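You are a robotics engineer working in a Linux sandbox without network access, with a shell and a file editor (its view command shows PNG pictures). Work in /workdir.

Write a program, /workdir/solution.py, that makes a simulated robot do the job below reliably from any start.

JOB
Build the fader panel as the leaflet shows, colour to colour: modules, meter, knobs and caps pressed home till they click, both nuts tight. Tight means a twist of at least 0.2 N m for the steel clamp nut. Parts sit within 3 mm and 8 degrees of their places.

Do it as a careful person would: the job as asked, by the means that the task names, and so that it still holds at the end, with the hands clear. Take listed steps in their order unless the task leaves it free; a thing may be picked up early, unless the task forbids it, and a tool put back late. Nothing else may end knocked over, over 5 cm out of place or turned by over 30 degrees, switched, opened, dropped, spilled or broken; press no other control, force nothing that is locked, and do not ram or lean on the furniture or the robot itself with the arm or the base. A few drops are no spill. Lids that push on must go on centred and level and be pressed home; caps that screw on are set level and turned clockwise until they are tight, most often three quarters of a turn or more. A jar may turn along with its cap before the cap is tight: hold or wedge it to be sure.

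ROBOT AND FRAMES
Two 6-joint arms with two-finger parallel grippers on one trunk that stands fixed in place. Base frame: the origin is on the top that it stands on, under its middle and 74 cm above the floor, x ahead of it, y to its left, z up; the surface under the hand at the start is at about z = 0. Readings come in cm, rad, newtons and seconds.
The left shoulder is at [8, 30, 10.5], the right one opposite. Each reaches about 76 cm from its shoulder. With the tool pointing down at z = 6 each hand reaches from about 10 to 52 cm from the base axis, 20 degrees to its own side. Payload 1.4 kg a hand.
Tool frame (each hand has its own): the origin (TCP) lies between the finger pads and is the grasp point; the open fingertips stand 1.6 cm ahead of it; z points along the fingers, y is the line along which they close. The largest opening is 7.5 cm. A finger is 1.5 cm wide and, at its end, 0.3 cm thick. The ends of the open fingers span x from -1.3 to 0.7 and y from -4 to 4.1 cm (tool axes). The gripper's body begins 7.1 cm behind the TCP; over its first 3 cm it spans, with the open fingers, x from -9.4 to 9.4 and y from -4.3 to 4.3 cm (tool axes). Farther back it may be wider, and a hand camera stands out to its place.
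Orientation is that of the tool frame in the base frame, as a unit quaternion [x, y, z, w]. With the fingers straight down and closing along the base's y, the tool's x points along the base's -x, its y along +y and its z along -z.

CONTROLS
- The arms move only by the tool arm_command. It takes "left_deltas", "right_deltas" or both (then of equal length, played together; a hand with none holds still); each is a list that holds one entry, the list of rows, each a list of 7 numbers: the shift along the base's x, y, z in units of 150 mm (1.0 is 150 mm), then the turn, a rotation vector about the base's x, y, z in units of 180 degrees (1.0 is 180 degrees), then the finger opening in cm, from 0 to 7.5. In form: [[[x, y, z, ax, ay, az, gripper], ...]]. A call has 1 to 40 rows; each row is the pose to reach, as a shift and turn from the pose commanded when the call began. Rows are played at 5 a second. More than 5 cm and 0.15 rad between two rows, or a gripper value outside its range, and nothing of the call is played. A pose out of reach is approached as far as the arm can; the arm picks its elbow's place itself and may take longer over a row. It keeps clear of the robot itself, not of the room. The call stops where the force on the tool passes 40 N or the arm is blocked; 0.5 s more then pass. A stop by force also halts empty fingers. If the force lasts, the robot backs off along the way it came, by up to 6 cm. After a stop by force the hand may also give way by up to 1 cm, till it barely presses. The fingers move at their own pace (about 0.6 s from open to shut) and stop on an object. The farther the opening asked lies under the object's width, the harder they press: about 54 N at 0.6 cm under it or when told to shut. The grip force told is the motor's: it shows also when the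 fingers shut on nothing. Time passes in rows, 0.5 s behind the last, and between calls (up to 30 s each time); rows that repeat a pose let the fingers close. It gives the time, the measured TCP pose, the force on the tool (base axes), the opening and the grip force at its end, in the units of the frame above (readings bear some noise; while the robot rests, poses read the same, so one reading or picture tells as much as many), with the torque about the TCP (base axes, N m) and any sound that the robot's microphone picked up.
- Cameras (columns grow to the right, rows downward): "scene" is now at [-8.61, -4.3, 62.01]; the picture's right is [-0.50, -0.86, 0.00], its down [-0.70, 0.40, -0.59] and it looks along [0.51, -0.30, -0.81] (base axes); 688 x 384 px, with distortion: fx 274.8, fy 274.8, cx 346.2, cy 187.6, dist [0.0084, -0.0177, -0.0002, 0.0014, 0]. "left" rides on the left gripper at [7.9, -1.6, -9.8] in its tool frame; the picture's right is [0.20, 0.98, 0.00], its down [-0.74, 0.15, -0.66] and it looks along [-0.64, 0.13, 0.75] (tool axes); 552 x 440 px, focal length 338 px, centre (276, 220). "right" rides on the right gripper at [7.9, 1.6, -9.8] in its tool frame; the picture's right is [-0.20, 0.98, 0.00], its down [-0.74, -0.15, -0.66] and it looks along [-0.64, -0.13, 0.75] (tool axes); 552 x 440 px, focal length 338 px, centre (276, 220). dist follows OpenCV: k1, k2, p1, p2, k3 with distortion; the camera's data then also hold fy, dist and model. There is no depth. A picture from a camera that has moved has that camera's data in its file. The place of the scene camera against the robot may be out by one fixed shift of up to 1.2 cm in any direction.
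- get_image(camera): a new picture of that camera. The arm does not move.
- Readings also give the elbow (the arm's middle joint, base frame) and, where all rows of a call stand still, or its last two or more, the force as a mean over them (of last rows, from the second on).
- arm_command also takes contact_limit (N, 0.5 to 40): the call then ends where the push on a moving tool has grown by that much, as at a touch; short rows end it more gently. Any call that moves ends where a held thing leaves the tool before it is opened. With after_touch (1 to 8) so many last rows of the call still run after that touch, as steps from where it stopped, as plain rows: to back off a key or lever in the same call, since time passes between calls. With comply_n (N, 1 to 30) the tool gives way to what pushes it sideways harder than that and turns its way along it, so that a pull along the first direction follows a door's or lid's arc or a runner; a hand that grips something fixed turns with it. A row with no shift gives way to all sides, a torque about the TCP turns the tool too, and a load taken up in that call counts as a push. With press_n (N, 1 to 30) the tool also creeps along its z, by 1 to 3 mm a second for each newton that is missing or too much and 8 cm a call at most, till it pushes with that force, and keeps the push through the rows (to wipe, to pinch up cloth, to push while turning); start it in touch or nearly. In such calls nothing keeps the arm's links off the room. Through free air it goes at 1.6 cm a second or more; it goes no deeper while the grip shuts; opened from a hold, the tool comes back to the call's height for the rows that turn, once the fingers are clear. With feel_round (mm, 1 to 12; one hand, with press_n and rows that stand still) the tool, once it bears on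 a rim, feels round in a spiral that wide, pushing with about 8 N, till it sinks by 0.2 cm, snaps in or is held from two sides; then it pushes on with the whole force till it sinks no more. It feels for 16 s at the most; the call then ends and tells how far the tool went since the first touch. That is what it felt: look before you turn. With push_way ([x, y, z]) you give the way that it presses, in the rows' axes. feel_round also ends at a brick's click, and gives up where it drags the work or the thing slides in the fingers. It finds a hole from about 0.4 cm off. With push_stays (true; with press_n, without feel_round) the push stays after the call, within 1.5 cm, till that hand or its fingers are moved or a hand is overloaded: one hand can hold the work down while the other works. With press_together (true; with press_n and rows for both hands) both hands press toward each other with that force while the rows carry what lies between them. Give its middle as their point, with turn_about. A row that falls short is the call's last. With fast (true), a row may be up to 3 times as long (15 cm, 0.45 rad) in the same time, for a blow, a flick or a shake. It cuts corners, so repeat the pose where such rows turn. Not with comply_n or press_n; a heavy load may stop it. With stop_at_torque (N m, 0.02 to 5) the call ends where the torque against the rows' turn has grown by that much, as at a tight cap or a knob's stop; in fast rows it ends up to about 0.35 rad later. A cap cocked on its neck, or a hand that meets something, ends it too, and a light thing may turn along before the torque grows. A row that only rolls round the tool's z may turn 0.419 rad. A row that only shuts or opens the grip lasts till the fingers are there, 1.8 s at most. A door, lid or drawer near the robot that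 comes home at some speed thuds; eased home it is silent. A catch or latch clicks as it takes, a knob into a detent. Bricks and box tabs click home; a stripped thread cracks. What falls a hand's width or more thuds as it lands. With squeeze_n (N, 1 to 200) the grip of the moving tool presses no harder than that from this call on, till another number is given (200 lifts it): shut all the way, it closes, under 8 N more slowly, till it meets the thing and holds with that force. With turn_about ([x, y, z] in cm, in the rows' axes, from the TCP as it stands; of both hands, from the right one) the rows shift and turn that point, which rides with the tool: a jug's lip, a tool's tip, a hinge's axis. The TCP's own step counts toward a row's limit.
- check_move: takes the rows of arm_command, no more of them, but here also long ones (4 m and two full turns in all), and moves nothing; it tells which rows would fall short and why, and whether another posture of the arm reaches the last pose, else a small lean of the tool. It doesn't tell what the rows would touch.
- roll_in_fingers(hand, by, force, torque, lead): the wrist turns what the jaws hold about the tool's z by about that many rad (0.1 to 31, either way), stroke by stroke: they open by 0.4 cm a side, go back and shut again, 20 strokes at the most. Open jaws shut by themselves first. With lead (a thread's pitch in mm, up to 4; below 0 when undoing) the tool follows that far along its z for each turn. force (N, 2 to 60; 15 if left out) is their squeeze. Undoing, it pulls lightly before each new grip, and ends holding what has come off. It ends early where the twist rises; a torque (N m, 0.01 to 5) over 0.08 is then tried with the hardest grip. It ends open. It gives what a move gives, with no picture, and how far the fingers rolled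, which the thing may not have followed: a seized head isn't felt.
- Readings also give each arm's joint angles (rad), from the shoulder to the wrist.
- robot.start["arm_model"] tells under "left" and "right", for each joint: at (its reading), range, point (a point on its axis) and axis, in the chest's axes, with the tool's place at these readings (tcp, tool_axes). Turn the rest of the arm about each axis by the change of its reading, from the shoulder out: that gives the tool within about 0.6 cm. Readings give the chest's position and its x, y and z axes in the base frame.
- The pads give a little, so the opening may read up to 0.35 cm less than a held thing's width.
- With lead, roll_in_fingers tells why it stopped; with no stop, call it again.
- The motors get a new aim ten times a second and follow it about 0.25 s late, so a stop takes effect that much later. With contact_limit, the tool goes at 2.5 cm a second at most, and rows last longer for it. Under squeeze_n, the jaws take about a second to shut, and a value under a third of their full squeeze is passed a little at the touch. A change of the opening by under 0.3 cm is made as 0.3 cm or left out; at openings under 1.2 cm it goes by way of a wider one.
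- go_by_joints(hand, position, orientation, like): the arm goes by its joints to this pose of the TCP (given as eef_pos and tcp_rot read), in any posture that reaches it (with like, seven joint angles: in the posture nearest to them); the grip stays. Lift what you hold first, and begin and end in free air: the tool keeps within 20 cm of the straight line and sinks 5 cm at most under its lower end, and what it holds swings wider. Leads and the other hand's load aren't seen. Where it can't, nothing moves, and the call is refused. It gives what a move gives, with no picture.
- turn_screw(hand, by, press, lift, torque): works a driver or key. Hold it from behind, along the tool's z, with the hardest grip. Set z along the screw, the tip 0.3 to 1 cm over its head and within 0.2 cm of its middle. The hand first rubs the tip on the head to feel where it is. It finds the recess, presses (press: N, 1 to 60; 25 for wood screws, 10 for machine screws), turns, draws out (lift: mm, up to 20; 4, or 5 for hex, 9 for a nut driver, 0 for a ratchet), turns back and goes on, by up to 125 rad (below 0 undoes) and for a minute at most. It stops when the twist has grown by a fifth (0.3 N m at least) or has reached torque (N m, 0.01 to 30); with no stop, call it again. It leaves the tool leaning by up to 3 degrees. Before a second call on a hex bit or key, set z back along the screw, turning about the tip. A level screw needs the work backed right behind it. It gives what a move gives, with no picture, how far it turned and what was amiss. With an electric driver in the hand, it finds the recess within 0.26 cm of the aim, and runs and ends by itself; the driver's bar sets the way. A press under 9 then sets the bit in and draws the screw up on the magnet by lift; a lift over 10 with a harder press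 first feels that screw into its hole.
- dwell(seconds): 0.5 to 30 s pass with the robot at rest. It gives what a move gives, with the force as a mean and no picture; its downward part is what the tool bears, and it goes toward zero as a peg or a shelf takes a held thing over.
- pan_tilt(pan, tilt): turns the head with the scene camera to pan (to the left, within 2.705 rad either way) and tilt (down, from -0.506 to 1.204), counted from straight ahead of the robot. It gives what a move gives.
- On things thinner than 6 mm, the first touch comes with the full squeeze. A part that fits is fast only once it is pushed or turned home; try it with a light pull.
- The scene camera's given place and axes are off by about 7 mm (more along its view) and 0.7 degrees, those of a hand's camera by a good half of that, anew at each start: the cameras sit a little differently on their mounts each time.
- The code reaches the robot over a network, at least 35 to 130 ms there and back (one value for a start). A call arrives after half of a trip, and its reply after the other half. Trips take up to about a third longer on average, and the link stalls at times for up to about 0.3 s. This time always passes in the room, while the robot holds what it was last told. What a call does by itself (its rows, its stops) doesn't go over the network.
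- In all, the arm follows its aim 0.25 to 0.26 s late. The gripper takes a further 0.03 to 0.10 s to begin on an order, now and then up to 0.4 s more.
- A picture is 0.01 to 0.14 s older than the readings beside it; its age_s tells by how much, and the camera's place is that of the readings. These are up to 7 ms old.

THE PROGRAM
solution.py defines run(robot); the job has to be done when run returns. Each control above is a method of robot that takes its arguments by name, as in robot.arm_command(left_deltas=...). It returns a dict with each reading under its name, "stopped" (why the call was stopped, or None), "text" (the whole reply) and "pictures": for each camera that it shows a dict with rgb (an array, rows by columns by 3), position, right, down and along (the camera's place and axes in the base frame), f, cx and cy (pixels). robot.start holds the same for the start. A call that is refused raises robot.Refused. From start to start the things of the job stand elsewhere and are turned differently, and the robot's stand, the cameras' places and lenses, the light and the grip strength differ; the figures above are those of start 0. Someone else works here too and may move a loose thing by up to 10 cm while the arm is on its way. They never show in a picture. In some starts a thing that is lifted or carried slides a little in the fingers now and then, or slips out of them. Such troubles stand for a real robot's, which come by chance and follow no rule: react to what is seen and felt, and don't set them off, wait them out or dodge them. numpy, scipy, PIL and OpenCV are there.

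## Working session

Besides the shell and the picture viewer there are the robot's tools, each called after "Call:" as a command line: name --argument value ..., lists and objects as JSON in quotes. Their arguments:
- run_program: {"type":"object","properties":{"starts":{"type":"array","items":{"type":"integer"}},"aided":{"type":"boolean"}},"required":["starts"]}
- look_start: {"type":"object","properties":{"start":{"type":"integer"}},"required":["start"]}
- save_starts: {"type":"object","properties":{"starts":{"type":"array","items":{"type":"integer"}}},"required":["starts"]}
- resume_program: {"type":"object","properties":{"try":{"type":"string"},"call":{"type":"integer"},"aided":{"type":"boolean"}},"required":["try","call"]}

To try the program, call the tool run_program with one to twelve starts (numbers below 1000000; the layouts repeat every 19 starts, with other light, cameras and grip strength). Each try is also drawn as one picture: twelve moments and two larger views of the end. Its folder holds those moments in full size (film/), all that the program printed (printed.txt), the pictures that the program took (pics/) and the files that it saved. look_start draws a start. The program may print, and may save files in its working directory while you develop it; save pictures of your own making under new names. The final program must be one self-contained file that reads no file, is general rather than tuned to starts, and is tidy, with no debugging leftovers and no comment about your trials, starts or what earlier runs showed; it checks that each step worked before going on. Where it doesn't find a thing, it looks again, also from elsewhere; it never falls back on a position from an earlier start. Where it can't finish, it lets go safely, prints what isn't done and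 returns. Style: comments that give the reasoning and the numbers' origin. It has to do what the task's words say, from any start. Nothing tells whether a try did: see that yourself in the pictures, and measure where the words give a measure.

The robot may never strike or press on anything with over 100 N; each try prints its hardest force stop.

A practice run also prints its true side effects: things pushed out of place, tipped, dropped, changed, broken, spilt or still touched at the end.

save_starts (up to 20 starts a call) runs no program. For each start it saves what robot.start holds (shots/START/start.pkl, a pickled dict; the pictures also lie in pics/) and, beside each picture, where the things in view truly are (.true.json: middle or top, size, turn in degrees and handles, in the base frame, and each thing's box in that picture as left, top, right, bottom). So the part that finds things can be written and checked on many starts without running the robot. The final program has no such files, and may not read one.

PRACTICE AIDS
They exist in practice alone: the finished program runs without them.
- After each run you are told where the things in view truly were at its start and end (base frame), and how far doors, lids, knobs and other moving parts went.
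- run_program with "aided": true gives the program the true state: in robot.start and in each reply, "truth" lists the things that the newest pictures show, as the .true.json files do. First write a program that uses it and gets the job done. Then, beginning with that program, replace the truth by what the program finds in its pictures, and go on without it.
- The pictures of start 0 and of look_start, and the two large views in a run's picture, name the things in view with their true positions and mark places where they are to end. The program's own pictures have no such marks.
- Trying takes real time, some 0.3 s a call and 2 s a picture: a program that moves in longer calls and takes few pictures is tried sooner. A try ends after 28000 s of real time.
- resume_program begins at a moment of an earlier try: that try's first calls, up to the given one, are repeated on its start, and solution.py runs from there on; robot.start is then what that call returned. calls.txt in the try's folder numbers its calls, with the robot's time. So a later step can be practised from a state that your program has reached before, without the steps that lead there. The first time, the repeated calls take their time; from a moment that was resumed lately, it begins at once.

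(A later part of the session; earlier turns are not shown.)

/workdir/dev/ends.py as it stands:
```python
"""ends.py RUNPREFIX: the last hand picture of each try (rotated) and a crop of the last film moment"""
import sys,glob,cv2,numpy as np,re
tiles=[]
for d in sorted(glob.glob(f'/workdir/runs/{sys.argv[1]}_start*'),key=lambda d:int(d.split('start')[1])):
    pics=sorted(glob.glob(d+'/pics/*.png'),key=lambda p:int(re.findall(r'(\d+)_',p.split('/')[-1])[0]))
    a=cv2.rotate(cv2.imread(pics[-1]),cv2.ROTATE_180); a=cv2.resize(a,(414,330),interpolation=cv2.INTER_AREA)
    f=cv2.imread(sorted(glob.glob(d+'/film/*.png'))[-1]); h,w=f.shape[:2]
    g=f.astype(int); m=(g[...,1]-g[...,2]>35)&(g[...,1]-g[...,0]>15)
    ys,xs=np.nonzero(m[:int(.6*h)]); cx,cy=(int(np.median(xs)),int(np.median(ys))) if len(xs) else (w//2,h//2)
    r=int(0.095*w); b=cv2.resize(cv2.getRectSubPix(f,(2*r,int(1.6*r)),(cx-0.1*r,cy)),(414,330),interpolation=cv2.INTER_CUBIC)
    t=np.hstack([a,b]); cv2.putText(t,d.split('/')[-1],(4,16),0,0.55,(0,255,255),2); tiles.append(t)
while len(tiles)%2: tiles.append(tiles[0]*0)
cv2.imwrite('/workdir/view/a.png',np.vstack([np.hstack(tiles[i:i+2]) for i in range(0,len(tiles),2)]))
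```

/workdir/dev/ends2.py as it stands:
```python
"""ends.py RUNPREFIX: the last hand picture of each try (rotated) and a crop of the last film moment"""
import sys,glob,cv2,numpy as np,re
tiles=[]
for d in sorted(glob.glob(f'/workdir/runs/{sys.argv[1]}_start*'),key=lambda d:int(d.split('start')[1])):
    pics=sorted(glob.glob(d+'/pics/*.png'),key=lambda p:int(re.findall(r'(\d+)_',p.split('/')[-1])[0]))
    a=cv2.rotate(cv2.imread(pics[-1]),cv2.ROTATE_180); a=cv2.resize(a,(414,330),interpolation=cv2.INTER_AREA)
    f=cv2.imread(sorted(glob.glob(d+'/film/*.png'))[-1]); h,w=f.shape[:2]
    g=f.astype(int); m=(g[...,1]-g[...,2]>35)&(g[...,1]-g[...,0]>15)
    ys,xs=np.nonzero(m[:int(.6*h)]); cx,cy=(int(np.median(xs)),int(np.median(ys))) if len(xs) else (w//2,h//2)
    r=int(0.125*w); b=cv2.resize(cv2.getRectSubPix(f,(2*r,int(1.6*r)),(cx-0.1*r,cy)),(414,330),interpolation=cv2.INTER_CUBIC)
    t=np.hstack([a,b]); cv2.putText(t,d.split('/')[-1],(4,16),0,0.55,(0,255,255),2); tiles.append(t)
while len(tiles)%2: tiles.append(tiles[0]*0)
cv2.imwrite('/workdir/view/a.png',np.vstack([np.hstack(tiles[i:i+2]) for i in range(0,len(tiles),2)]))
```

Call:
run_program --starts '[96,97,98,99,100,101,102,103,104,105,106,107]'

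```text
start 96: the program ran to its end; ended at 1367 s after 1023 calls; force stops 1, the hardest at 40 N; side effects: none; picture: runs/054_start96/film.png
truly, at the start (base frame, cm): module clamp bar middle [46.5, -13.5, 2.3], turned -90.0 degrees; red channel module middle [29.5, -36.5, 3.1], turned -90.0 degrees; red gain knob middle [14.6, -52.6, 0.9], turned -47.0 degrees; red fader cap middle [4.3, 7.9, 0.7], turned 131.0 degrees; red square keycap middle [32.3, 17.3, 1.6], turned -120.0 degrees; yellow channel module middle [29.5, -44.5, 3.1], turned -90.0 degrees; yellow gain knob middle [36.3, 24.6, 0.9], turned -164.0 degrees; yellow fader cap middle [49.9, -54.3, 1.7], turned -27.0 degrees; yellow square keycap middle [45.6, -52.8, 1.6], turned 146.0 degrees; blue channel module middle [29.5, 11.5, 3.1], turned -90.0 degrees; blue gain knob middle [16.4, -24.7, 0.9], turned 40.0 degrees; blue fader cap middle [49.1, -39.3, 1.7], turned 171.0 degrees; blue square keycap middle [41.0, 14.3, 1.6], turned -149.0 degrees; green channel module middle [29.5, 3.5, 3.1], turned -90.0 degrees; green gain knob middle [44.1, 8.7, 1.9], turned 101.0 degrees; green fader cap middle [42.3, -42.1, 1.7], turned -12.0 degrees
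truly, at the end (base frame, cm): module clamp bar middle [38.3, -13.5, 5.2], turned 90.0 degrees; red channel module middle [30.0, -7.2, 4.1], turned -90.0 degrees; red gain knob middle [35.3, -7.2, 5.8], turned -32.0 degrees; red fader cap middle [27.4, -7.2, 5.6], turned -89.0 degrees; red square keycap middle [23.3, -7.2, 5.5], turned -179.0 degrees; yellow channel module middle [30.0, -11.4, 4.1], turned -90.0 degrees; yellow gain knob middle [35.3, -11.4, 5.8], turned -165.0 degrees; yellow fader cap middle [27.4, -11.4, 5.6], turned 90.0 degrees; yellow square keycap middle [23.3, -11.4, 5.5], turned -89.0 degrees; blue channel module middle [30.0, -15.6, 4.1], turned -90.0 degrees; blue gain knob middle [35.3, -15.6, 5.8], turned 39.0 degrees; blue fader cap middle [27.4, -15.6, 5.6], turned 90.0 degrees; blue square keycap middle [23.3, -15.6, 5.5], turned 1.0 degrees; green channel module middle [30.0, -19.8, 4.1], turned -90.0 degrees; green gain knob middle [35.3, -19.8, 5.8], turned 117.0 degrees; green fader cap middle [27.4, -19.8, 5.6], turned -90.0 degrees
The panel is built.

start 97: the program ran to its end; ended at 1649 s after 1202 calls; force stops 0; side effects: none; picture: runs/054_start97/film.png
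truly, at the start (base frame, cm): module clamp bar middle [46.5, -13.5, 2.3], turned -90.0 degrees; red channel module middle [29.5, -36.5, 3.1], turned -90.0 degrees; red fader cap middle [11.5, 4.8, 0.7], turned -144.0 degrees; red square keycap middle [30.0, 23.2, 1.6], turned -96.0 degrees; yellow channel module middle [29.5, -44.5, 3.1], turned -90.0 degrees; yellow gain knob middle [40.3, 22.0, 1.9], turned -115.0 degrees; yellow fader cap middle [39.0, -49.3, 1.7], turned -99.0 degrees; yellow square keycap middle [49.3, -39.1, 1.6], turned -57.0 degrees; blue channel module middle [29.5, 11.5, 3.1], turned -90.0 degrees; blue fader cap middle [40.9, -45.8, 1.7], turned -57.0 degrees; blue square keycap middle [34.1, 33.1, 0.6], turned -16.0 degrees; green channel module middle [29.5, 3.5, 3.1], turned -90.0 degrees; green gain knob middle [47.1, 26.0, 0.9], turned -156.0 degrees; green fader cap middle [46.1, -54.2, 1.7], turned 69.0 degrees; green square keycap middle [7.0, 6.9, 0.6], turned -108.0 degrees; needle meter middle [45.7, -30.5, 2.8], turned -90.0 degrees
truly, at the end (base frame, cm): module clamp bar middle [38.3, -13.4, 5.2], turned 90.0 degrees; red channel module middle [30.0, -7.2, 4.1], turned -90.0 degrees; red gain knob middle [35.3, -7.2, 5.8], turned 160.0 degrees; red fader cap middle [27.4, -7.2, 5.6], turned 90.0 degrees; red square keycap middle [23.3, -7.2, 5.5], turned -91.0 degrees; yellow channel module middle [30.0, -11.4, 4.1], turned -90.0 degrees; yellow gain knob middle [35.3, -11.4, 5.8], turned -175.0 degrees; yellow fader cap middle [27.4, -11.4, 5.6], turned -90.0 degrees; yellow square keycap middle [23.3, -11.4, 5.5], turned 0.0 degrees; blue channel module middle [30.0, -15.6, 4.1], turned -90.0 degrees; blue gain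 knob middle [35.3, -15.6, 5.8], turned 96.0 degrees; blue fader cap middle [27.4, -15.6, 5.6], turned -89.0 degrees; blue square keycap middle [23.3, -15.6, 5.5], turned -180.0 degrees; green channel module middle [30.0, -19.8, 4.1], turned -90.0 degrees; green gain knob middle [35.3, -19.8, 5.8], turned -1.0 degrees; green fader cap middle [27.4, -19.8, 5.6], turned -91.0 degrees
The panel is built.

start 98: the program ran to its end; ended at 1468 s after 1017 calls; force stops 0; side effects: none; picture: runs/054_start98/film.png
truly, at the start (base frame, cm): module clamp bar middle [46.5, -23.5, 2.3], turned -90.0 degrees; red channel module middle [29.5, -46.5, 3.1], turned -90.0 degrees; red gain knob middle [14.7, -44.4, 0.9], turned -25.0 degrees; red fader cap middle [5.9, 8.0, 0.7], turned 61.0 degrees; red square keycap middle [48.5, -0.2, 1.6], turned -8.0 degrees; yellow channel module middle [29.5, -54.5, 3.1], turned -90.0 degrees; yellow gain knob middle [34.2, 13.2, 1.9], turned -13.0 degrees; yellow fader cap middle [48.2, -46.2, 1.7], turned -7.0 degrees; blue channel module middle [29.5, 1.5, 3.1], turned -90.0 degrees; blue gain knob middle [13.9, -56.5, 0.9], turned 151.0 degrees; blue fader cap middle [29.5, -64.8, 1.7], turned -81.0 degrees; blue square keycap middle [44.5, -1.1, 1.6], turned 35.0 degrees; green channel module middle [29.5, -6.5, 3.1], turned -90.0 degrees; green gain knob middle [48.8, 13.0, 1.9], turned 8.0 degrees; green fader cap middle [39.8, -62.6, 1.7], turned -126.0 degrees; green square keycap middle [7.8, -8.6, 0.6], turned 148.0 degrees
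truly, at the end (base frame, cm): module clamp bar middle [38.4, -23.5, 5.2], turned 90.0 degrees; red channel module middle [30.0, -17.2, 4.1], turned -90.0 degrees; red gain knob middle [35.3, -17.2, 5.8], turned -25.0 degrees; red fader cap middle [27.4, -17.2, 5.6], turned 91.0 degrees; red square keycap middle [23.3, -17.2, 5.5], turned 89.0 degrees; yellow channel module middle [30.0, -21.4, 4.1], turned -90.0 degrees; yellow gain knob middle [35.3, -21.4, 5.8], turned -10.0 degrees; yellow fader cap middle [27.4, -21.4, 5.6], turned -90.0 degrees; yellow square keycap middle [23.3, -21.4, 5.5], turned -90.0 degrees; blue channel module middle [30.0, -25.6, 4.1], turned -90.0 degrees; blue gain knob middle [35.3, -25.6, 5.8], turned 152.0 degrees; blue fader cap middle [27.4, -25.6, 5.6], turned -90.0 degrees; blue square keycap middle [23.3, -25.6, 5.5], turned 0.0 degrees; green channel module middle [30.0, -29.8, 4.1], turned -90.0 degrees; green gain knob middle [35.3, -29.8, 5.8], turned -11.0 degrees; green fader cap middle [27.4, -29.8, 5.6], turned -91.0 degrees
The panel is built.

start 99: the program ran to its end; ended at 1915 s after 1343 calls; force stops 1, the hardest at 48 N; side effects: none; picture: runs/054_start99/film.png
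truly, at the start (base frame, cm): module clamp bar middle [46.5, -8.5, 2.3], turned -90.0 degrees; red channel module middle [30.5, -29.4, 3.1], turned 93.0 degrees; red gain knob middle [13.9, -23.8, 0.9], turned 28.0 degrees; red fader cap middle [13.0, 16.6, 0.7], turned 77.0 degrees; red square keycap middle [51.4, 15.1, 1.0], turned -77.0 degrees; yellow channel module middle [29.5, -39.5, 3.1], turned -90.0 degrees; yellow gain knob middle [47.9, 19.9, 1.9], turned -8.0 degrees; yellow fader cap middle [41.5, -35.2, 1.7], turned -80.0 degrees; yellow square keycap middle [48.0, -37.7, 1.6], turned 107.0 degrees; blue channel module middle [29.5, 16.5, 3.1], turned -90.0 degrees; blue fader cap middle [46.5, -42.0, 1.7], turned 86.0 degrees; blue square keycap middle [30.1, 38.5, 0.6], turned 12.0 degrees; green channel module middle [29.5, 8.5, 3.1], turned -90.0 degrees; green gain knob middle [50.2, 25.8, 1.9], turned 106.0 degrees; green fader cap middle [41.9, -48.8, 1.7], turned -43.0 degrees; green square keycap middle [16.8, 7.3, 1.0], turned 4.0 degrees
truly, at the end (base frame, cm): module clamp bar middle [38.3, -8.5, 5.2], turned 90.0 degrees; red channel module middle [30.0, -2.2, 4.1], turned -90.0 degrees; red gain knob middle [35.3, -2.2, 5.8], turned 84.0 degrees; red fader cap middle [27.4, -2.2, 5.6], turned 90.0 degrees; red square keycap middle [23.3, -2.2, 5.5], turned 180.0 degrees; yellow channel module middle [30.0, -6.4, 4.1], turned -90.0 degrees; yellow gain knob middle [35.3, -6.4, 5.8], turned 8.0 degrees; yellow fader cap middle [27.4, -6.4, 5.6], turned -90.0 degrees; yellow square keycap middle [23.3, -6.4, 5.5], turned -179.0 degrees; blue channel module middle [30.0, -10.6, 4.1], turned -90.0 degrees; blue gain knob middle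 [35.3, -10.6, 5.8], turned 133.0 degrees; blue fader cap middle [27.4, -10.6, 5.6], turned 90.0 degrees; blue square keycap middle [23.3, -10.6, 5.5], turned 178.0 degrees; green channel module middle [30.0, -14.8, 4.1], turned -90.0 degrees; green gain knob middle [35.3, -14.8, 5.8], turned -6.0 degrees; green fader cap middle [27.4, -14.8, 5.6], turned -90.0 degrees
Trying again: the yellow module has left the fingers
Trying again: the blue knob has shifted in the fingers
Trying again: the green knob has shifted in the fingers
The panel is built.

start 100: the program ran to its end; ended at 1813 s after 1231 calls; force stops 0; side effects: none; picture: runs/054_start100/film.png
truly, at the start (base frame, cm): module clamp bar middle [46.5, -3.5, 2.3], turned -90.0 degrees; red channel module middle [29.5, -26.5, 3.1], turned -90.0 degrees; red gain knob middle [14.9, -23.2, 0.9], turned 130.0 degrees; red fader cap middle [13.0, 10.6, 0.7], turned -169.0 degrees; red square keycap middle [43.5, 39.8, 0.6], turned -150.0 degrees; yellow channel module middle [34.4, -39.7, 3.1], turned -22.0 degrees; yellow gain knob middle [40.6, 15.5, 1.9], turned -87.0 degrees; yellow fader cap middle [42.9, -13.5, 1.7], turned -160.0 degrees; yellow square keycap middle [42.2, -47.7, 1.0], turned -111.0 degrees; blue channel module middle [29.5, 21.5, 3.1], turned -90.0 degrees; blue gain knob middle [14.4, -19.4, 0.9], turned -130.0 degrees; blue fader cap middle [46.9, -30.8, 1.7], turned 34.0 degrees; blue square keycap middle [40.6, 21.8, 1.6], turned -75.0 degrees; green channel module middle [29.5, 13.5, 3.1], turned -90.0 degrees; green gain knob middle [41.6, 35.2, 0.9], turned -103.0 degrees; green fader cap middle [52.4, -45.6, 0.7], turned -151.0 degrees
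truly, at the end (base frame, cm): module clamp bar middle [38.4, -3.6, 5.2], turned -90.0 degrees; red channel module middle [30.0, 2.8, 4.1], turned -90.0 degrees; red gain knob middle [35.3, 2.8, 5.8], turned -27.0 degrees; red fader cap middle [27.4, 2.8, 5.6], turned -90.0 degrees; red square keycap middle [23.3, 2.8, 5.5], turned 90.0 degrees; yellow channel module middle [30.0, -1.4, 4.1], turned -90.0 degrees; yellow gain knob middle [35.3, -1.4, 5.8], turned -86.0 degrees; yellow fader cap middle [27.4, -1.4, 5.6], turned -90.0 degrees; yellow square keycap middle [23.3, -1.4, 5.5], turned 91.0 degrees; blue channel module middle [30.0, -5.6, 4.1], turned -90.0 degrees; blue gain knob middle [35.3, -5.6, 5.8], turned -130.0 degrees; blue fader cap middle [27.4, -5.6, 5.6], turned 91.0 degrees; blue square keycap middle [23.3, -5.6, 5.5], turned -91.0 degrees; green channel module middle [30.0, -9.8, 4.1], turned -90.0 degrees; green gain knob middle [35.3, -9.8, 5.8], turned 123.0 degrees; green fader cap middle [27.4, -9.8, 5.6], turned -90.0 degrees
The panel is built.

start 101: the program ran to its end; ended at 1697 s after 1227 calls; force stops 0; side effects: none; picture: runs/054_start101/film.png
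truly, at the start (base frame, cm): module clamp bar middle [46.5, -13.5, 2.3], turned -90.0 degrees; red channel module middle [29.5, -36.5, 3.1], turned -90.0 degrees; red fader cap middle [11.4, 4.1, 0.7], turned -107.0 degrees; red square keycap middle [43.5, 3.5, 1.6], turned -90.0 degrees; yellow channel module middle [29.5, -44.5, 3.1], turned -90.0 degrees; yellow gain knob middle [49.2, 22.3, 1.9], turned -147.0 degrees; yellow fader cap middle [42.5, -39.1, 1.7], turned -45.0 degrees; blue channel module middle [29.5, 11.5, 3.1], turned -90.0 degrees; blue gain knob middle [16.8, -50.7, 0.8], turned 92.0 degrees; blue square keycap middle [30.7, 27.5, 0.6], turned 167.0 degrees; green channel module middle [29.5, 3.5, 3.1], turned -90.0 degrees; green gain knob middle [36.9, 24.5, 0.9], turned 93.0 degrees; green fader cap middle [46.1, -52.5, 1.7], turned 33.0 degrees; green square keycap middle [11.4, 16.3, 0.6], turned 30.0 degrees; needle meter middle [45.7, -30.5, 2.8], turned -90.0 degrees; steel clamp nut middle [37.5, 33.8, 0.7], turned 110.0 degrees
truly, at the end (base frame, cm): module clamp bar middle [38.4, -13.5, 5.2], turned 90.0 degrees; red channel module middle [30.0, -7.2, 4.1], turned -90.0 degrees; red gain knob middle [35.3, -7.2, 5.8], turned -89.0 degrees; red fader cap middle [27.4, -7.2, 5.6], turned -90.0 degrees; red square keycap middle [23.3, -7.2, 5.5], turned 180.0 degrees; yellow channel module middle [30.0, -11.4, 4.1], turned -90.0 degrees; yellow gain knob middle [35.3, -11.4, 5.8], turned 153.0 degrees; yellow fader cap middle [27.4, -11.4, 5.6], turned -91.0 degrees; yellow square keycap middle [23.3, -11.4, 5.5], turned -91.0 degrees; blue channel module middle [30.0, -15.6, 4.1], turned -90.0 degrees; blue gain knob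 middle [35.3, -15.6, 5.8], turned -151.0 degrees; blue fader cap middle [27.4, -15.6, 5.6], turned -89.0 degrees; blue square keycap middle [23.3, -15.6, 5.5], turned -89.0 degrees; green channel module middle [30.0, -19.8, 4.1], turned -90.0 degrees; green gain knob middle [35.3, -19.8, 5.8], turned -16.0 degrees; green fader cap middle [27.4, -19.8, 5.6], turned 91.0 degrees
The panel is built.

start 102: the program ran to its end; ended at 2003 s after 1310 calls; force stops 0; side effects: none; picture: runs/054_start102/film.png
truly, at the start (base frame, cm): module clamp bar middle [46.5, -13.5, 2.3], turned -90.0 degrees; red channel module middle [29.5, -36.5, 3.1], turned -90.0 degrees; red gain knob middle [26.7, -49.4, 1.9], turned -58.0 degrees; red fader cap middle [13.7, 6.2, 0.7], turned 135.0 degrees; red square keycap middle [32.8, 31.5, 0.6], turned 17.0 degrees; yellow channel module middle [29.5, -44.5, 3.1], turned -90.0 degrees; yellow gain knob middle [50.3, 7.1, 1.9], turned 75.0 degrees; yellow fader cap middle [36.2, -52.8, 1.7], turned -39.0 degrees; yellow square keycap middle [46.7, -51.1, 1.6], turned -25.0 degrees; blue channel module middle [29.5, 11.5, 3.1], turned -90.0 degrees; blue gain knob middle [16.9, -33.8, 0.8], turned -91.0 degrees; blue fader cap middle [51.5, -48.8, 1.2], turned 114.0 degrees; blue square keycap middle [45.8, 24.5, 1.0], turned 80.0 degrees; green channel module middle [29.5, 3.5, 3.1], turned -90.0 degrees; green gain knob middle [45.4, 27.6, 0.9], turned -10.0 degrees; green fader cap middle [45.7, -56.4, 1.7], turned -135.0 degrees
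truly, at the end (base frame, cm): module clamp bar middle [38.4, -13.5, 5.2], turned -90.0 degrees; red channel module middle [30.0, -7.2, 4.1], turned -90.0 degrees; red gain knob middle [35.3, -7.2, 5.8], turned -56.0 degrees; red fader cap middle [27.4, -7.2, 5.6], turned 90.0 degrees; red square keycap middle [23.3, -7.2, 5.5], turned 0.0 degrees; yellow channel module middle [30.0, -11.4, 4.1], turned -90.0 degrees; yellow gain knob middle [35.3, -11.4, 5.8], turned 91.0 degrees; yellow fader cap middle [27.4, -11.4, 5.6], turned -90.0 degrees; yellow square keycap middle [23.3, -11.4, 5.5], turned 91.0 degrees; blue channel module middle [30.0, -15.6, 4.1], turned -90.0 degrees; blue gain knob middle [35.3, -15.6, 5.8], turned -52.0 degrees; blue fader cap middle [27.4, -15.6, 5.6], turned 91.0 degrees; blue square keycap middle [23.3, -15.6, 5.5], turned 179.0 degrees; green channel module middle [30.0, -19.8, 4.1], turned -90.0 degrees; green gain knob middle [35.3, -19.8, 5.8], turned -175.0 degrees; green fader cap middle [27.4, -19.8, 5.6], turned 90.0 degrees
Trying again: the fingers didn't get the green fader cap as planned
The panel is built.

start 103: the program ran to its end; ended at 1845 s after 1282 calls; force stops 0; side effects: none; picture: runs/054_start103/film.png
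truly, at the start (base frame, cm): module clamp bar middle [46.5, -3.5, 2.3], turned -90.0 degrees; red channel module middle [29.5, -26.5, 3.1], turned -90.0 degrees; red fader cap middle [3.0, 11.0, 0.7], turned 0.0 degrees; red square keycap middle [38.6, 39.6, 0.6], turned -26.0 degrees; yellow channel module middle [29.5, -34.5, 3.1], turned -90.0 degrees; yellow gain knob middle [40.2, 34.8, 0.9], turned 9.0 degrees; yellow fader cap middle [32.1, -39.8, 1.7], turned 171.0 degrees; yellow square keycap middle [40.3, -45.3, 1.6], turned 94.0 degrees; blue channel module middle [29.5, 21.5, 3.1], turned -90.0 degrees; blue fader cap middle [47.7, -44.3, 1.7], turned 1.0 degrees; blue square keycap middle [33.1, 29.1, 1.6], turned -180.0 degrees; green channel module middle [29.5, 13.5, 3.1], turned -90.0 degrees; green gain knob middle [46.6, 29.5, 1.9], turned -94.0 degrees; green fader cap middle [37.0, -44.5, 1.7], turned -9.0 degrees; green square keycap middle [15.8, 13.5, 0.6], turned 73.0 degrees; needle meter middle [45.5, -25.3, 2.8], turned 81.0 degrees
truly, at the end (base frame, cm): module clamp bar middle [38.3, -3.6, 5.2], turned -90.0 degrees; red channel module middle [30.0, 2.8, 4.1], turned -90.0 degrees; red gain knob middle [35.3, 2.8, 5.8], turned 103.0 degrees; red fader cap middle [27.4, 2.8, 5.6], turned 90.0 degrees; red square keycap middle [23.3, 2.8, 5.5], turned 178.0 degrees; yellow channel module middle [30.0, -1.4, 4.1], turned -90.0 degrees; yellow gain knob middle [35.3, -1.4, 5.8], turned 144.0 degrees; yellow fader cap middle [27.4, -1.4, 5.6], turned -90.0 degrees; yellow square keycap middle [23.3, -1.4, 5.5], turned -91.0 degrees; blue channel module middle [30.0, -5.6, 4.1], turned -90.0 degrees; blue gain knob middle [35.3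, -5.6, 5.8], turned 128.0 degrees; blue fader cap middle [27.4, -5.6, 5.6], turned 90.0 degrees; blue square keycap middle [23.3, -5.6, 5.5], turned 90.0 degrees; green channel module middle [30.0, -9.8, 4.1], turned -90.0 degrees; green gain knob middle [35.3, -9.8, 5.8], turned -94.0 degrees; green fader cap middle [27.4, -9.8, 5.6], turned -89.0 degrees
The panel is built.

start 104: the program ran to its end; ended at 1577 s after 1151 calls; force stops 0; side effects: none; picture: runs/054_start104/film.png
truly, at the start (base frame, cm): module clamp bar middle [46.5, -13.5, 2.3], turned -90.0 degrees; red channel module middle [29.5, -36.5, 3.1], turned -90.0 degrees; red gain knob middle [20.6, -49.5, 1.9], turned 82.0 degrees; red fader cap middle [11.7, 8.0, 0.7], turned 168.0 degrees; red square keycap middle [41.5, 24.8, 1.0], turned -103.0 degrees; yellow channel module middle [29.5, -44.5, 3.1], turned -90.0 degrees; yellow gain knob middle [40.7, 13.0, 1.9], turned -96.0 degrees; yellow fader cap middle [43.9, -43.0, 1.7], turned 82.0 degrees; yellow square keycap middle [49.8, -54.5, 1.6], turned -76.0 degrees; blue channel module middle [29.5, 11.5, 3.1], turned -90.0 degrees; blue gain knob middle [22.3, -56.0, 1.9], turned -52.0 degrees; blue fader cap middle [49.9, -24.9, 1.7], turned 24.0 degrees; blue square keycap middle [49.1, 29.5, 0.6], turned 33.0 degrees; green channel module middle [29.5, 3.5, 3.1], turned -90.0 degrees; green gain knob middle [50.1, 7.6, 1.9], turned 168.0 degrees; green square keycap middle [17.8, 6.5, 1.2], turned 126.0 degrees
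truly, at the end (base frame, cm): module clamp bar middle [38.3, -13.4, 5.2], turned 90.0 degrees; red channel module middle [30.0, -7.2, 4.1], turned -90.0 degrees; red gain knob middle [35.3, -7.2, 5.8], turned 128.0 degrees; red fader cap middle [27.4, -7.2, 5.6], turned 88.0 degrees; red square keycap middle [23.3, -7.2, 5.5], turned -1.0 degrees; yellow channel module middle [30.0, -11.4, 4.1], turned -90.0 degrees; yellow gain knob middle [35.3, -11.4, 5.8], turned 54.0 degrees; yellow fader cap middle [27.4, -11.4, 5.6], turned 90.0 degrees; yellow square keycap middle [23.3, -11.4, 5.5], turned 89.0 degrees; blue channel module middle [30.0, -15.6, 4.1], turned -90.0 degrees; blue gain knob middle [35.3, -15.6, 5.8], turned -51.0 degrees; blue fader cap middle [27.4, -15.6, 5.6], turned 90.0 degrees; blue square keycap middle [23.3, -15.6, 5.5], turned -92.0 degrees; green channel module middle [30.0, -19.8, 4.1], turned -90.0 degrees; green gain knob middle [35.3, -19.8, 5.8], turned -47.0 degrees; green fader cap middle [27.4, -19.8, 5.6], turned -90.0 degrees
The panel is built.

start 105: the program ran to its end; ended at 1733 s after 1155 calls; force stops 0; side effects: none; picture: runs/054_start105/film.png
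truly, at the start (base frame, cm): module clamp bar middle [41.5, -8.5, 2.3], turned -90.0 degrees; red channel module middle [24.5, -31.5, 3.1], turned -90.0 degrees; red gain knob middle [12.2, -47.8, 0.8], turned -89.0 degrees; red fader cap middle [-0.5, 15.4, 0.7], turned 64.0 degrees; red square keycap middle [31.4, 21.0, 1.6], turned -71.0 degrees; yellow channel module middle [24.5, -39.5, 3.1], turned -90.0 degrees; yellow gain knob middle [35.5, 34.1, 0.9], turned 21.0 degrees; yellow fader cap middle [36.3, -34.4, 1.7], turned 139.0 degrees; yellow square keycap middle [47.0, -49.2, 1.0], turned -113.0 degrees; blue channel module middle [24.5, 16.5, 3.1], turned -90.0 degrees; blue gain knob middle [11.7, -17.7, 0.9], turned 96.0 degrees; blue fader cap middle [44.2, -33.3, 1.7], turned 80.0 degrees; blue square keycap middle [29.8, 35.0, 0.6], turned 61.0 degrees; green channel module middle [24.5, 8.5, 3.1], turned -90.0 degrees; green gain knob middle [41.1, 14.5, 1.9], turned 158.0 degrees; green fader cap middle [39.8, -48.2, 1.7], turned 57.0 degrees
truly, at the end (base frame, cm): module clamp bar middle [33.4, -8.5, 5.2], turned -90.0 degrees; red channel module middle [25.0, -2.2, 4.1], turned -90.0 degrees; red gain knob middle [30.3, -2.2, 5.8], turned -32.0 degrees; red fader cap middle [22.4, -2.2, 5.6], turned -91.0 degrees; red square keycap middle [18.3, -2.2, 5.5], turned -179.0 degrees; yellow channel module middle [25.0, -6.4, 4.1], turned -90.0 degrees; yellow gain knob middle [30.3, -6.4, 5.8], turned 21.0 degrees; yellow fader cap middle [22.4, -6.4, 5.6], turned 90.0 degrees; yellow square keycap middle [18.3, -6.4, 5.5], turned 88.0 degrees; blue channel module middle [25.0, -10.6, 4.1], turned -90.0 degrees; blue gain knob middle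 [30.3, -10.6, 5.8], turned 95.0 degrees; blue fader cap middle [22.4, -10.6, 5.6], turned 90.0 degrees; blue square keycap middle [18.3, -10.6, 5.5], turned 180.0 degrees; green channel module middle [25.0, -14.8, 4.1], turned -90.0 degrees; green gain knob middle [30.3, -14.8, 5.8], turned -53.0 degrees; green fader cap middle [22.4, -14.8, 5.6], turned 92.0 degrees
Trying again: the fingers didn't get the yellow keycap as planned
The panel is built.

start 106: the program ran to its end; ended at 2395 s after 1769 calls; force stops 0; side effects: none; picture: runs/054_start106/film.png
truly, at the start (base frame, cm): module clamp bar middle [46.5, 6.5, 2.3], turned -90.0 degrees; red channel module middle [29.5, -16.5, 3.1], turned -90.0 degrees; red gain knob middle [20.0, -31.7, 1.9], turned 125.0 degrees; red fader cap middle [17.1, 31.0, 0.7], turned 114.0 degrees; red square keycap middle [46.7, 24.1, 1.6], turned 83.0 degrees; yellow channel module middle [29.5, -24.5, 3.1], turned -90.0 degrees; yellow gain knob middle [46.4, 46.3, 0.9], turned 169.0 degrees; yellow fader cap middle [49.5, -31.0, 1.7], turned 80.0 degrees; yellow square keycap middle [42.1, -18.0, 1.6], turned -21.0 degrees; blue channel module middle [29.5, 31.5, 3.1], turned -90.0 degrees; blue gain knob middle [16.7, -14.4, 0.9], turned -31.0 degrees; blue fader cap middle [40.8, -36.2, 1.7], turned -146.0 degrees; blue square keycap middle [50.1, 36.8, 1.6], turned 156.0 degrees; green channel module middle [29.5, 23.5, 3.1], turned -90.0 degrees; green gain knob middle [51.4, 30.5, 0.8], turned -99.0 degrees; green fader cap middle [32.3, -35.1, 1.7], turned 118.0 degrees
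truly, at the end (base frame, cm): module clamp bar middle [38.3, 6.6, 5.2], turned -90.0 degrees; red channel module middle [30.0, 12.8, 4.1], turned -90.0 degrees; red gain knob middle [35.3, 12.8, 5.8], turned 130.0 degrees; red fader cap middle [27.4, 12.8, 5.6], turned -89.0 degrees; red square keycap middle [23.3, 12.8, 5.5], turned -1.0 degrees; yellow channel module middle [30.0, 8.6, 4.1], turned -90.0 degrees; yellow gain knob middle [35.3, 8.6, 5.8], turned 170.0 degrees; yellow fader cap middle [27.4, 8.6, 5.6], turned 90.0 degrees; yellow square keycap middle [23.3, 8.6, 5.5], turned -1.0 degrees; blue channel module middle [30.0, 4.4, 4.1], turned -90.0 degrees; blue gain knob middle [35.3, 4.4, 5.8], turned -14.0 degrees; blue fader cap middle [27.4, 4.4, 5.6], turned -89.0 degrees; blue square keycap middle [23.3, 4.4, 5.5], turned 0.0 degrees; green channel module middle [30.0, 0.2, 4.1], turned -90.0 degrees; green gain knob middle [35.3, 0.2, 5.8], turned -139.0 degrees; green fader cap middle [27.4, 0.2, 5.6], turned 89.0 degrees
Trying again: the red knob sits too badly in the fingers
Trying again: the green knob has left the fingers
Trying again: the red fader cap has shifted in the fingers
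Trying again: the red fader cap doesn't go in
Trying again: the red fader cap doesn't go in
The panel is built.

start 107: the program ran to its end; ended at 1447 s after 1192 calls; force stops 0; side effects: none; picture: runs/054_start107/film.png
truly, at the start (base frame, cm): module clamp bar middle [46.5, -23.5, 2.3], turned -90.0 degrees; red channel module middle [29.5, -46.5, 3.1], turned -90.0 degrees; red gain knob middle [16.1, -48.7, 0.9], turned 82.0 degrees; red fader cap middle [5.7, -10.4, 0.7], turned -46.0 degrees; red square keycap middle [39.3, 21.0, 0.6], turned -148.0 degrees; yellow channel module middle [35.0, -57.1, 3.1], turned 93.0 degrees; yellow gain knob middle [43.8, 11.6, 1.9], turned -97.0 degrees; yellow fader cap middle [41.9, -65.1, 1.7], turned 158.0 degrees; yellow square keycap middle [38.3, -65.8, 1.6], turned -36.0 degrees; blue channel module middle [29.5, 1.5, 3.1], turned -90.0 degrees; blue gain knob middle [27.8, -50.9, 1.9], turned -75.0 degrees; blue fader cap middle [49.9, -54.3, 1.7], turned 80.0 degrees; blue square keycap middle [39.1, 6.3, 1.6], turned 43.0 degrees; green channel module middle [29.5, -6.5, 3.1], turned -90.0 degrees; green gain knob middle [47.4, 1.1, 1.9], turned 0.0 degrees; green square keycap middle [10.5, 3.1, 0.6], turned -112.0 degrees
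truly, at the end (base frame, cm): module clamp bar middle [38.3, -23.4, 5.2], turned -90.0 degrees; red channel module middle [30.0, -17.2, 4.1], turned -90.0 degrees; red gain knob middle [35.3, -17.2, 5.8], turned 82.0 degrees; red fader cap middle [27.4, -17.2, 5.6], turned -89.0 degrees; red square keycap middle [23.3, -17.2, 5.5], turned 0.0 degrees; yellow channel module middle [30.0, -21.4, 4.1], turned -90.0 degrees; yellow gain knob middle [35.3, -21.4, 5.8], turned 126.0 degrees; yellow fader cap middle [27.4, -21.4, 5.6], turned 90.0 degrees; yellow square keycap middle [23.3, -21.4, 5.5], turned -1.0 degrees; blue channel module middle [30.0, -25.6, 4.1], turned -90.0 degrees; blue gain knob middle [35.3, -25.6, 5.8], turned -74.0 degrees; blue fader cap middle [27.4, -25.6, 5.6], turned 90.0 degrees; blue square keycap middle [23.3, -25.6, 5.5], turned 0.0 degrees; green channel module middle [30.0, -29.8, 4.1], turned -90.0 degrees; green gain knob middle [35.3, -29.8, 5.8], turned -2.0 degrees; green fader cap middle [27.4, -29.8, 5.6], turned -89.0 degrees
Trying again: the green keycap doesn't go in
The panel is built.
```

```bash
cd /workdir; cmp solution.py dev/built_054.py && cmp solution.py runs/054_start96/solution.py && echo "solution.py is the tried file"; sed -e 's/r=int(0.095\*w)/r=int(0.125*w)/' dev/ends.py > dev/ends2.py; python dev/ends2.py 054
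```

```text
solution.py is the tried file
```

View /workdir/view/a.png

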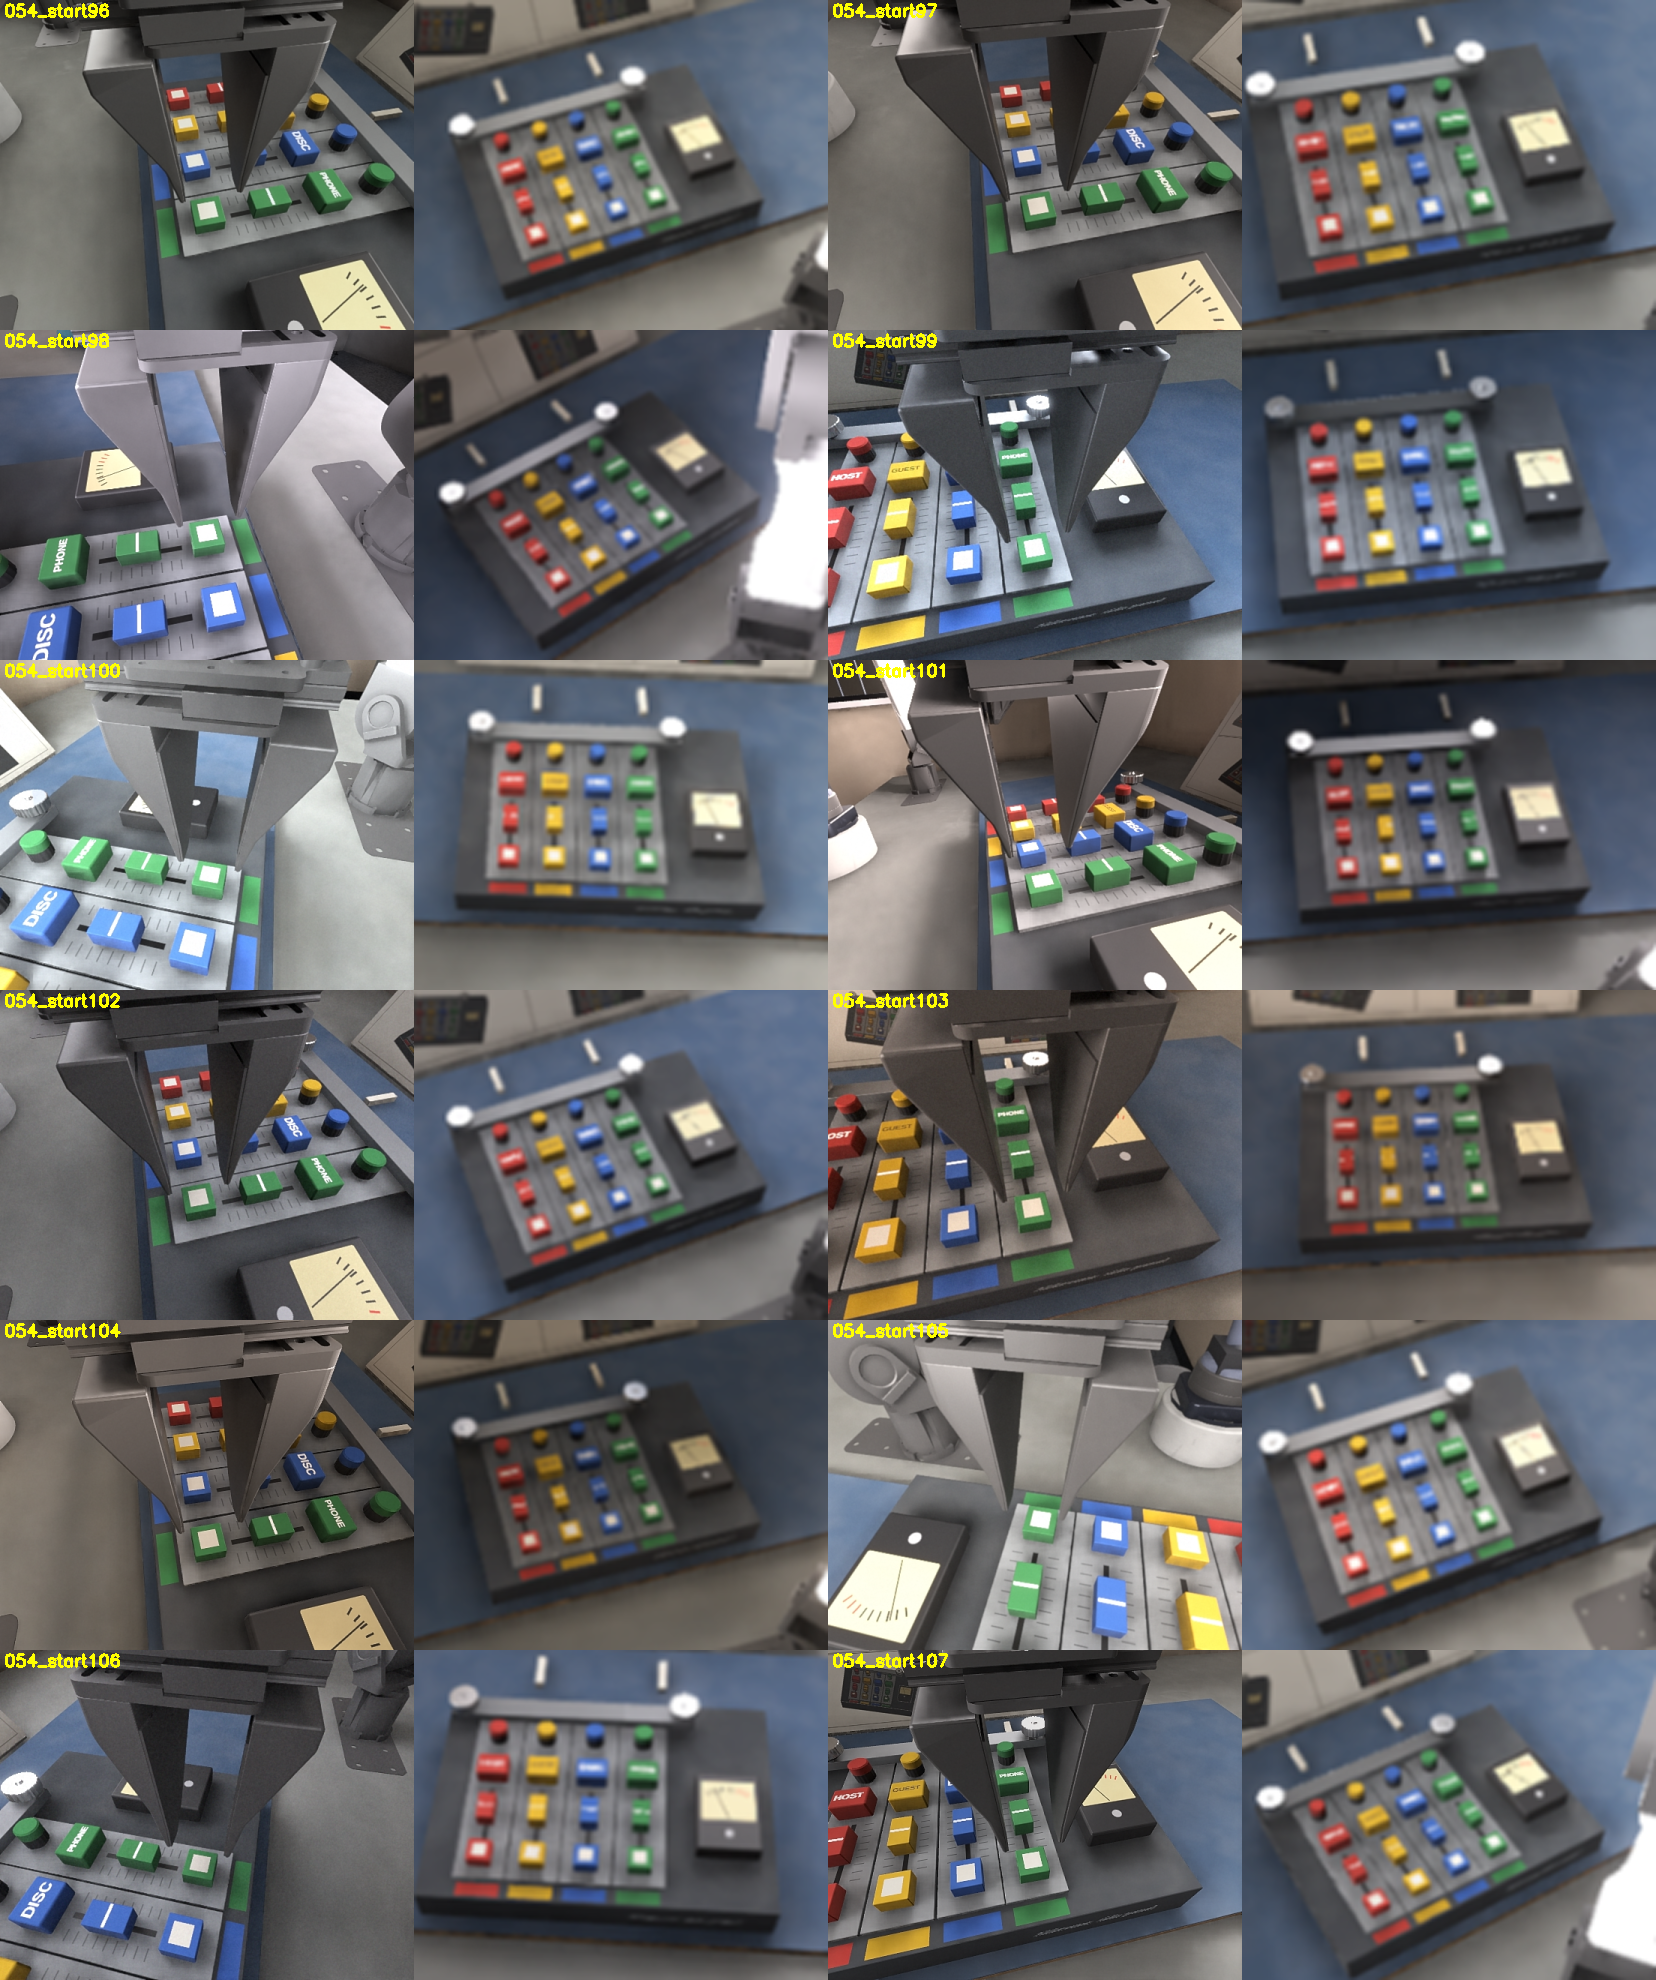

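```bash
cd /workdir && cmp solution.py dev/built_054.py && echo identical && python3 -m py_compile solution.py && echo compiles && wc -l solution.py && ls -l --time-style=full-iso solution.py dev/built_054.py && ls -d */ | head -30
```

```text
identical
compiles
3228 solution.py
-rw-r--r-- 1 agent agent 167034 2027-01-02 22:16:00.509947934 +0000 dev/built_054.py
-rw-r--r-- 1 agent agent 167034 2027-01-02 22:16:00.506152784 +0000 solution.py
__pycache__/
dev/
pics/
runs/
shots/
src/
start0/
view/
```

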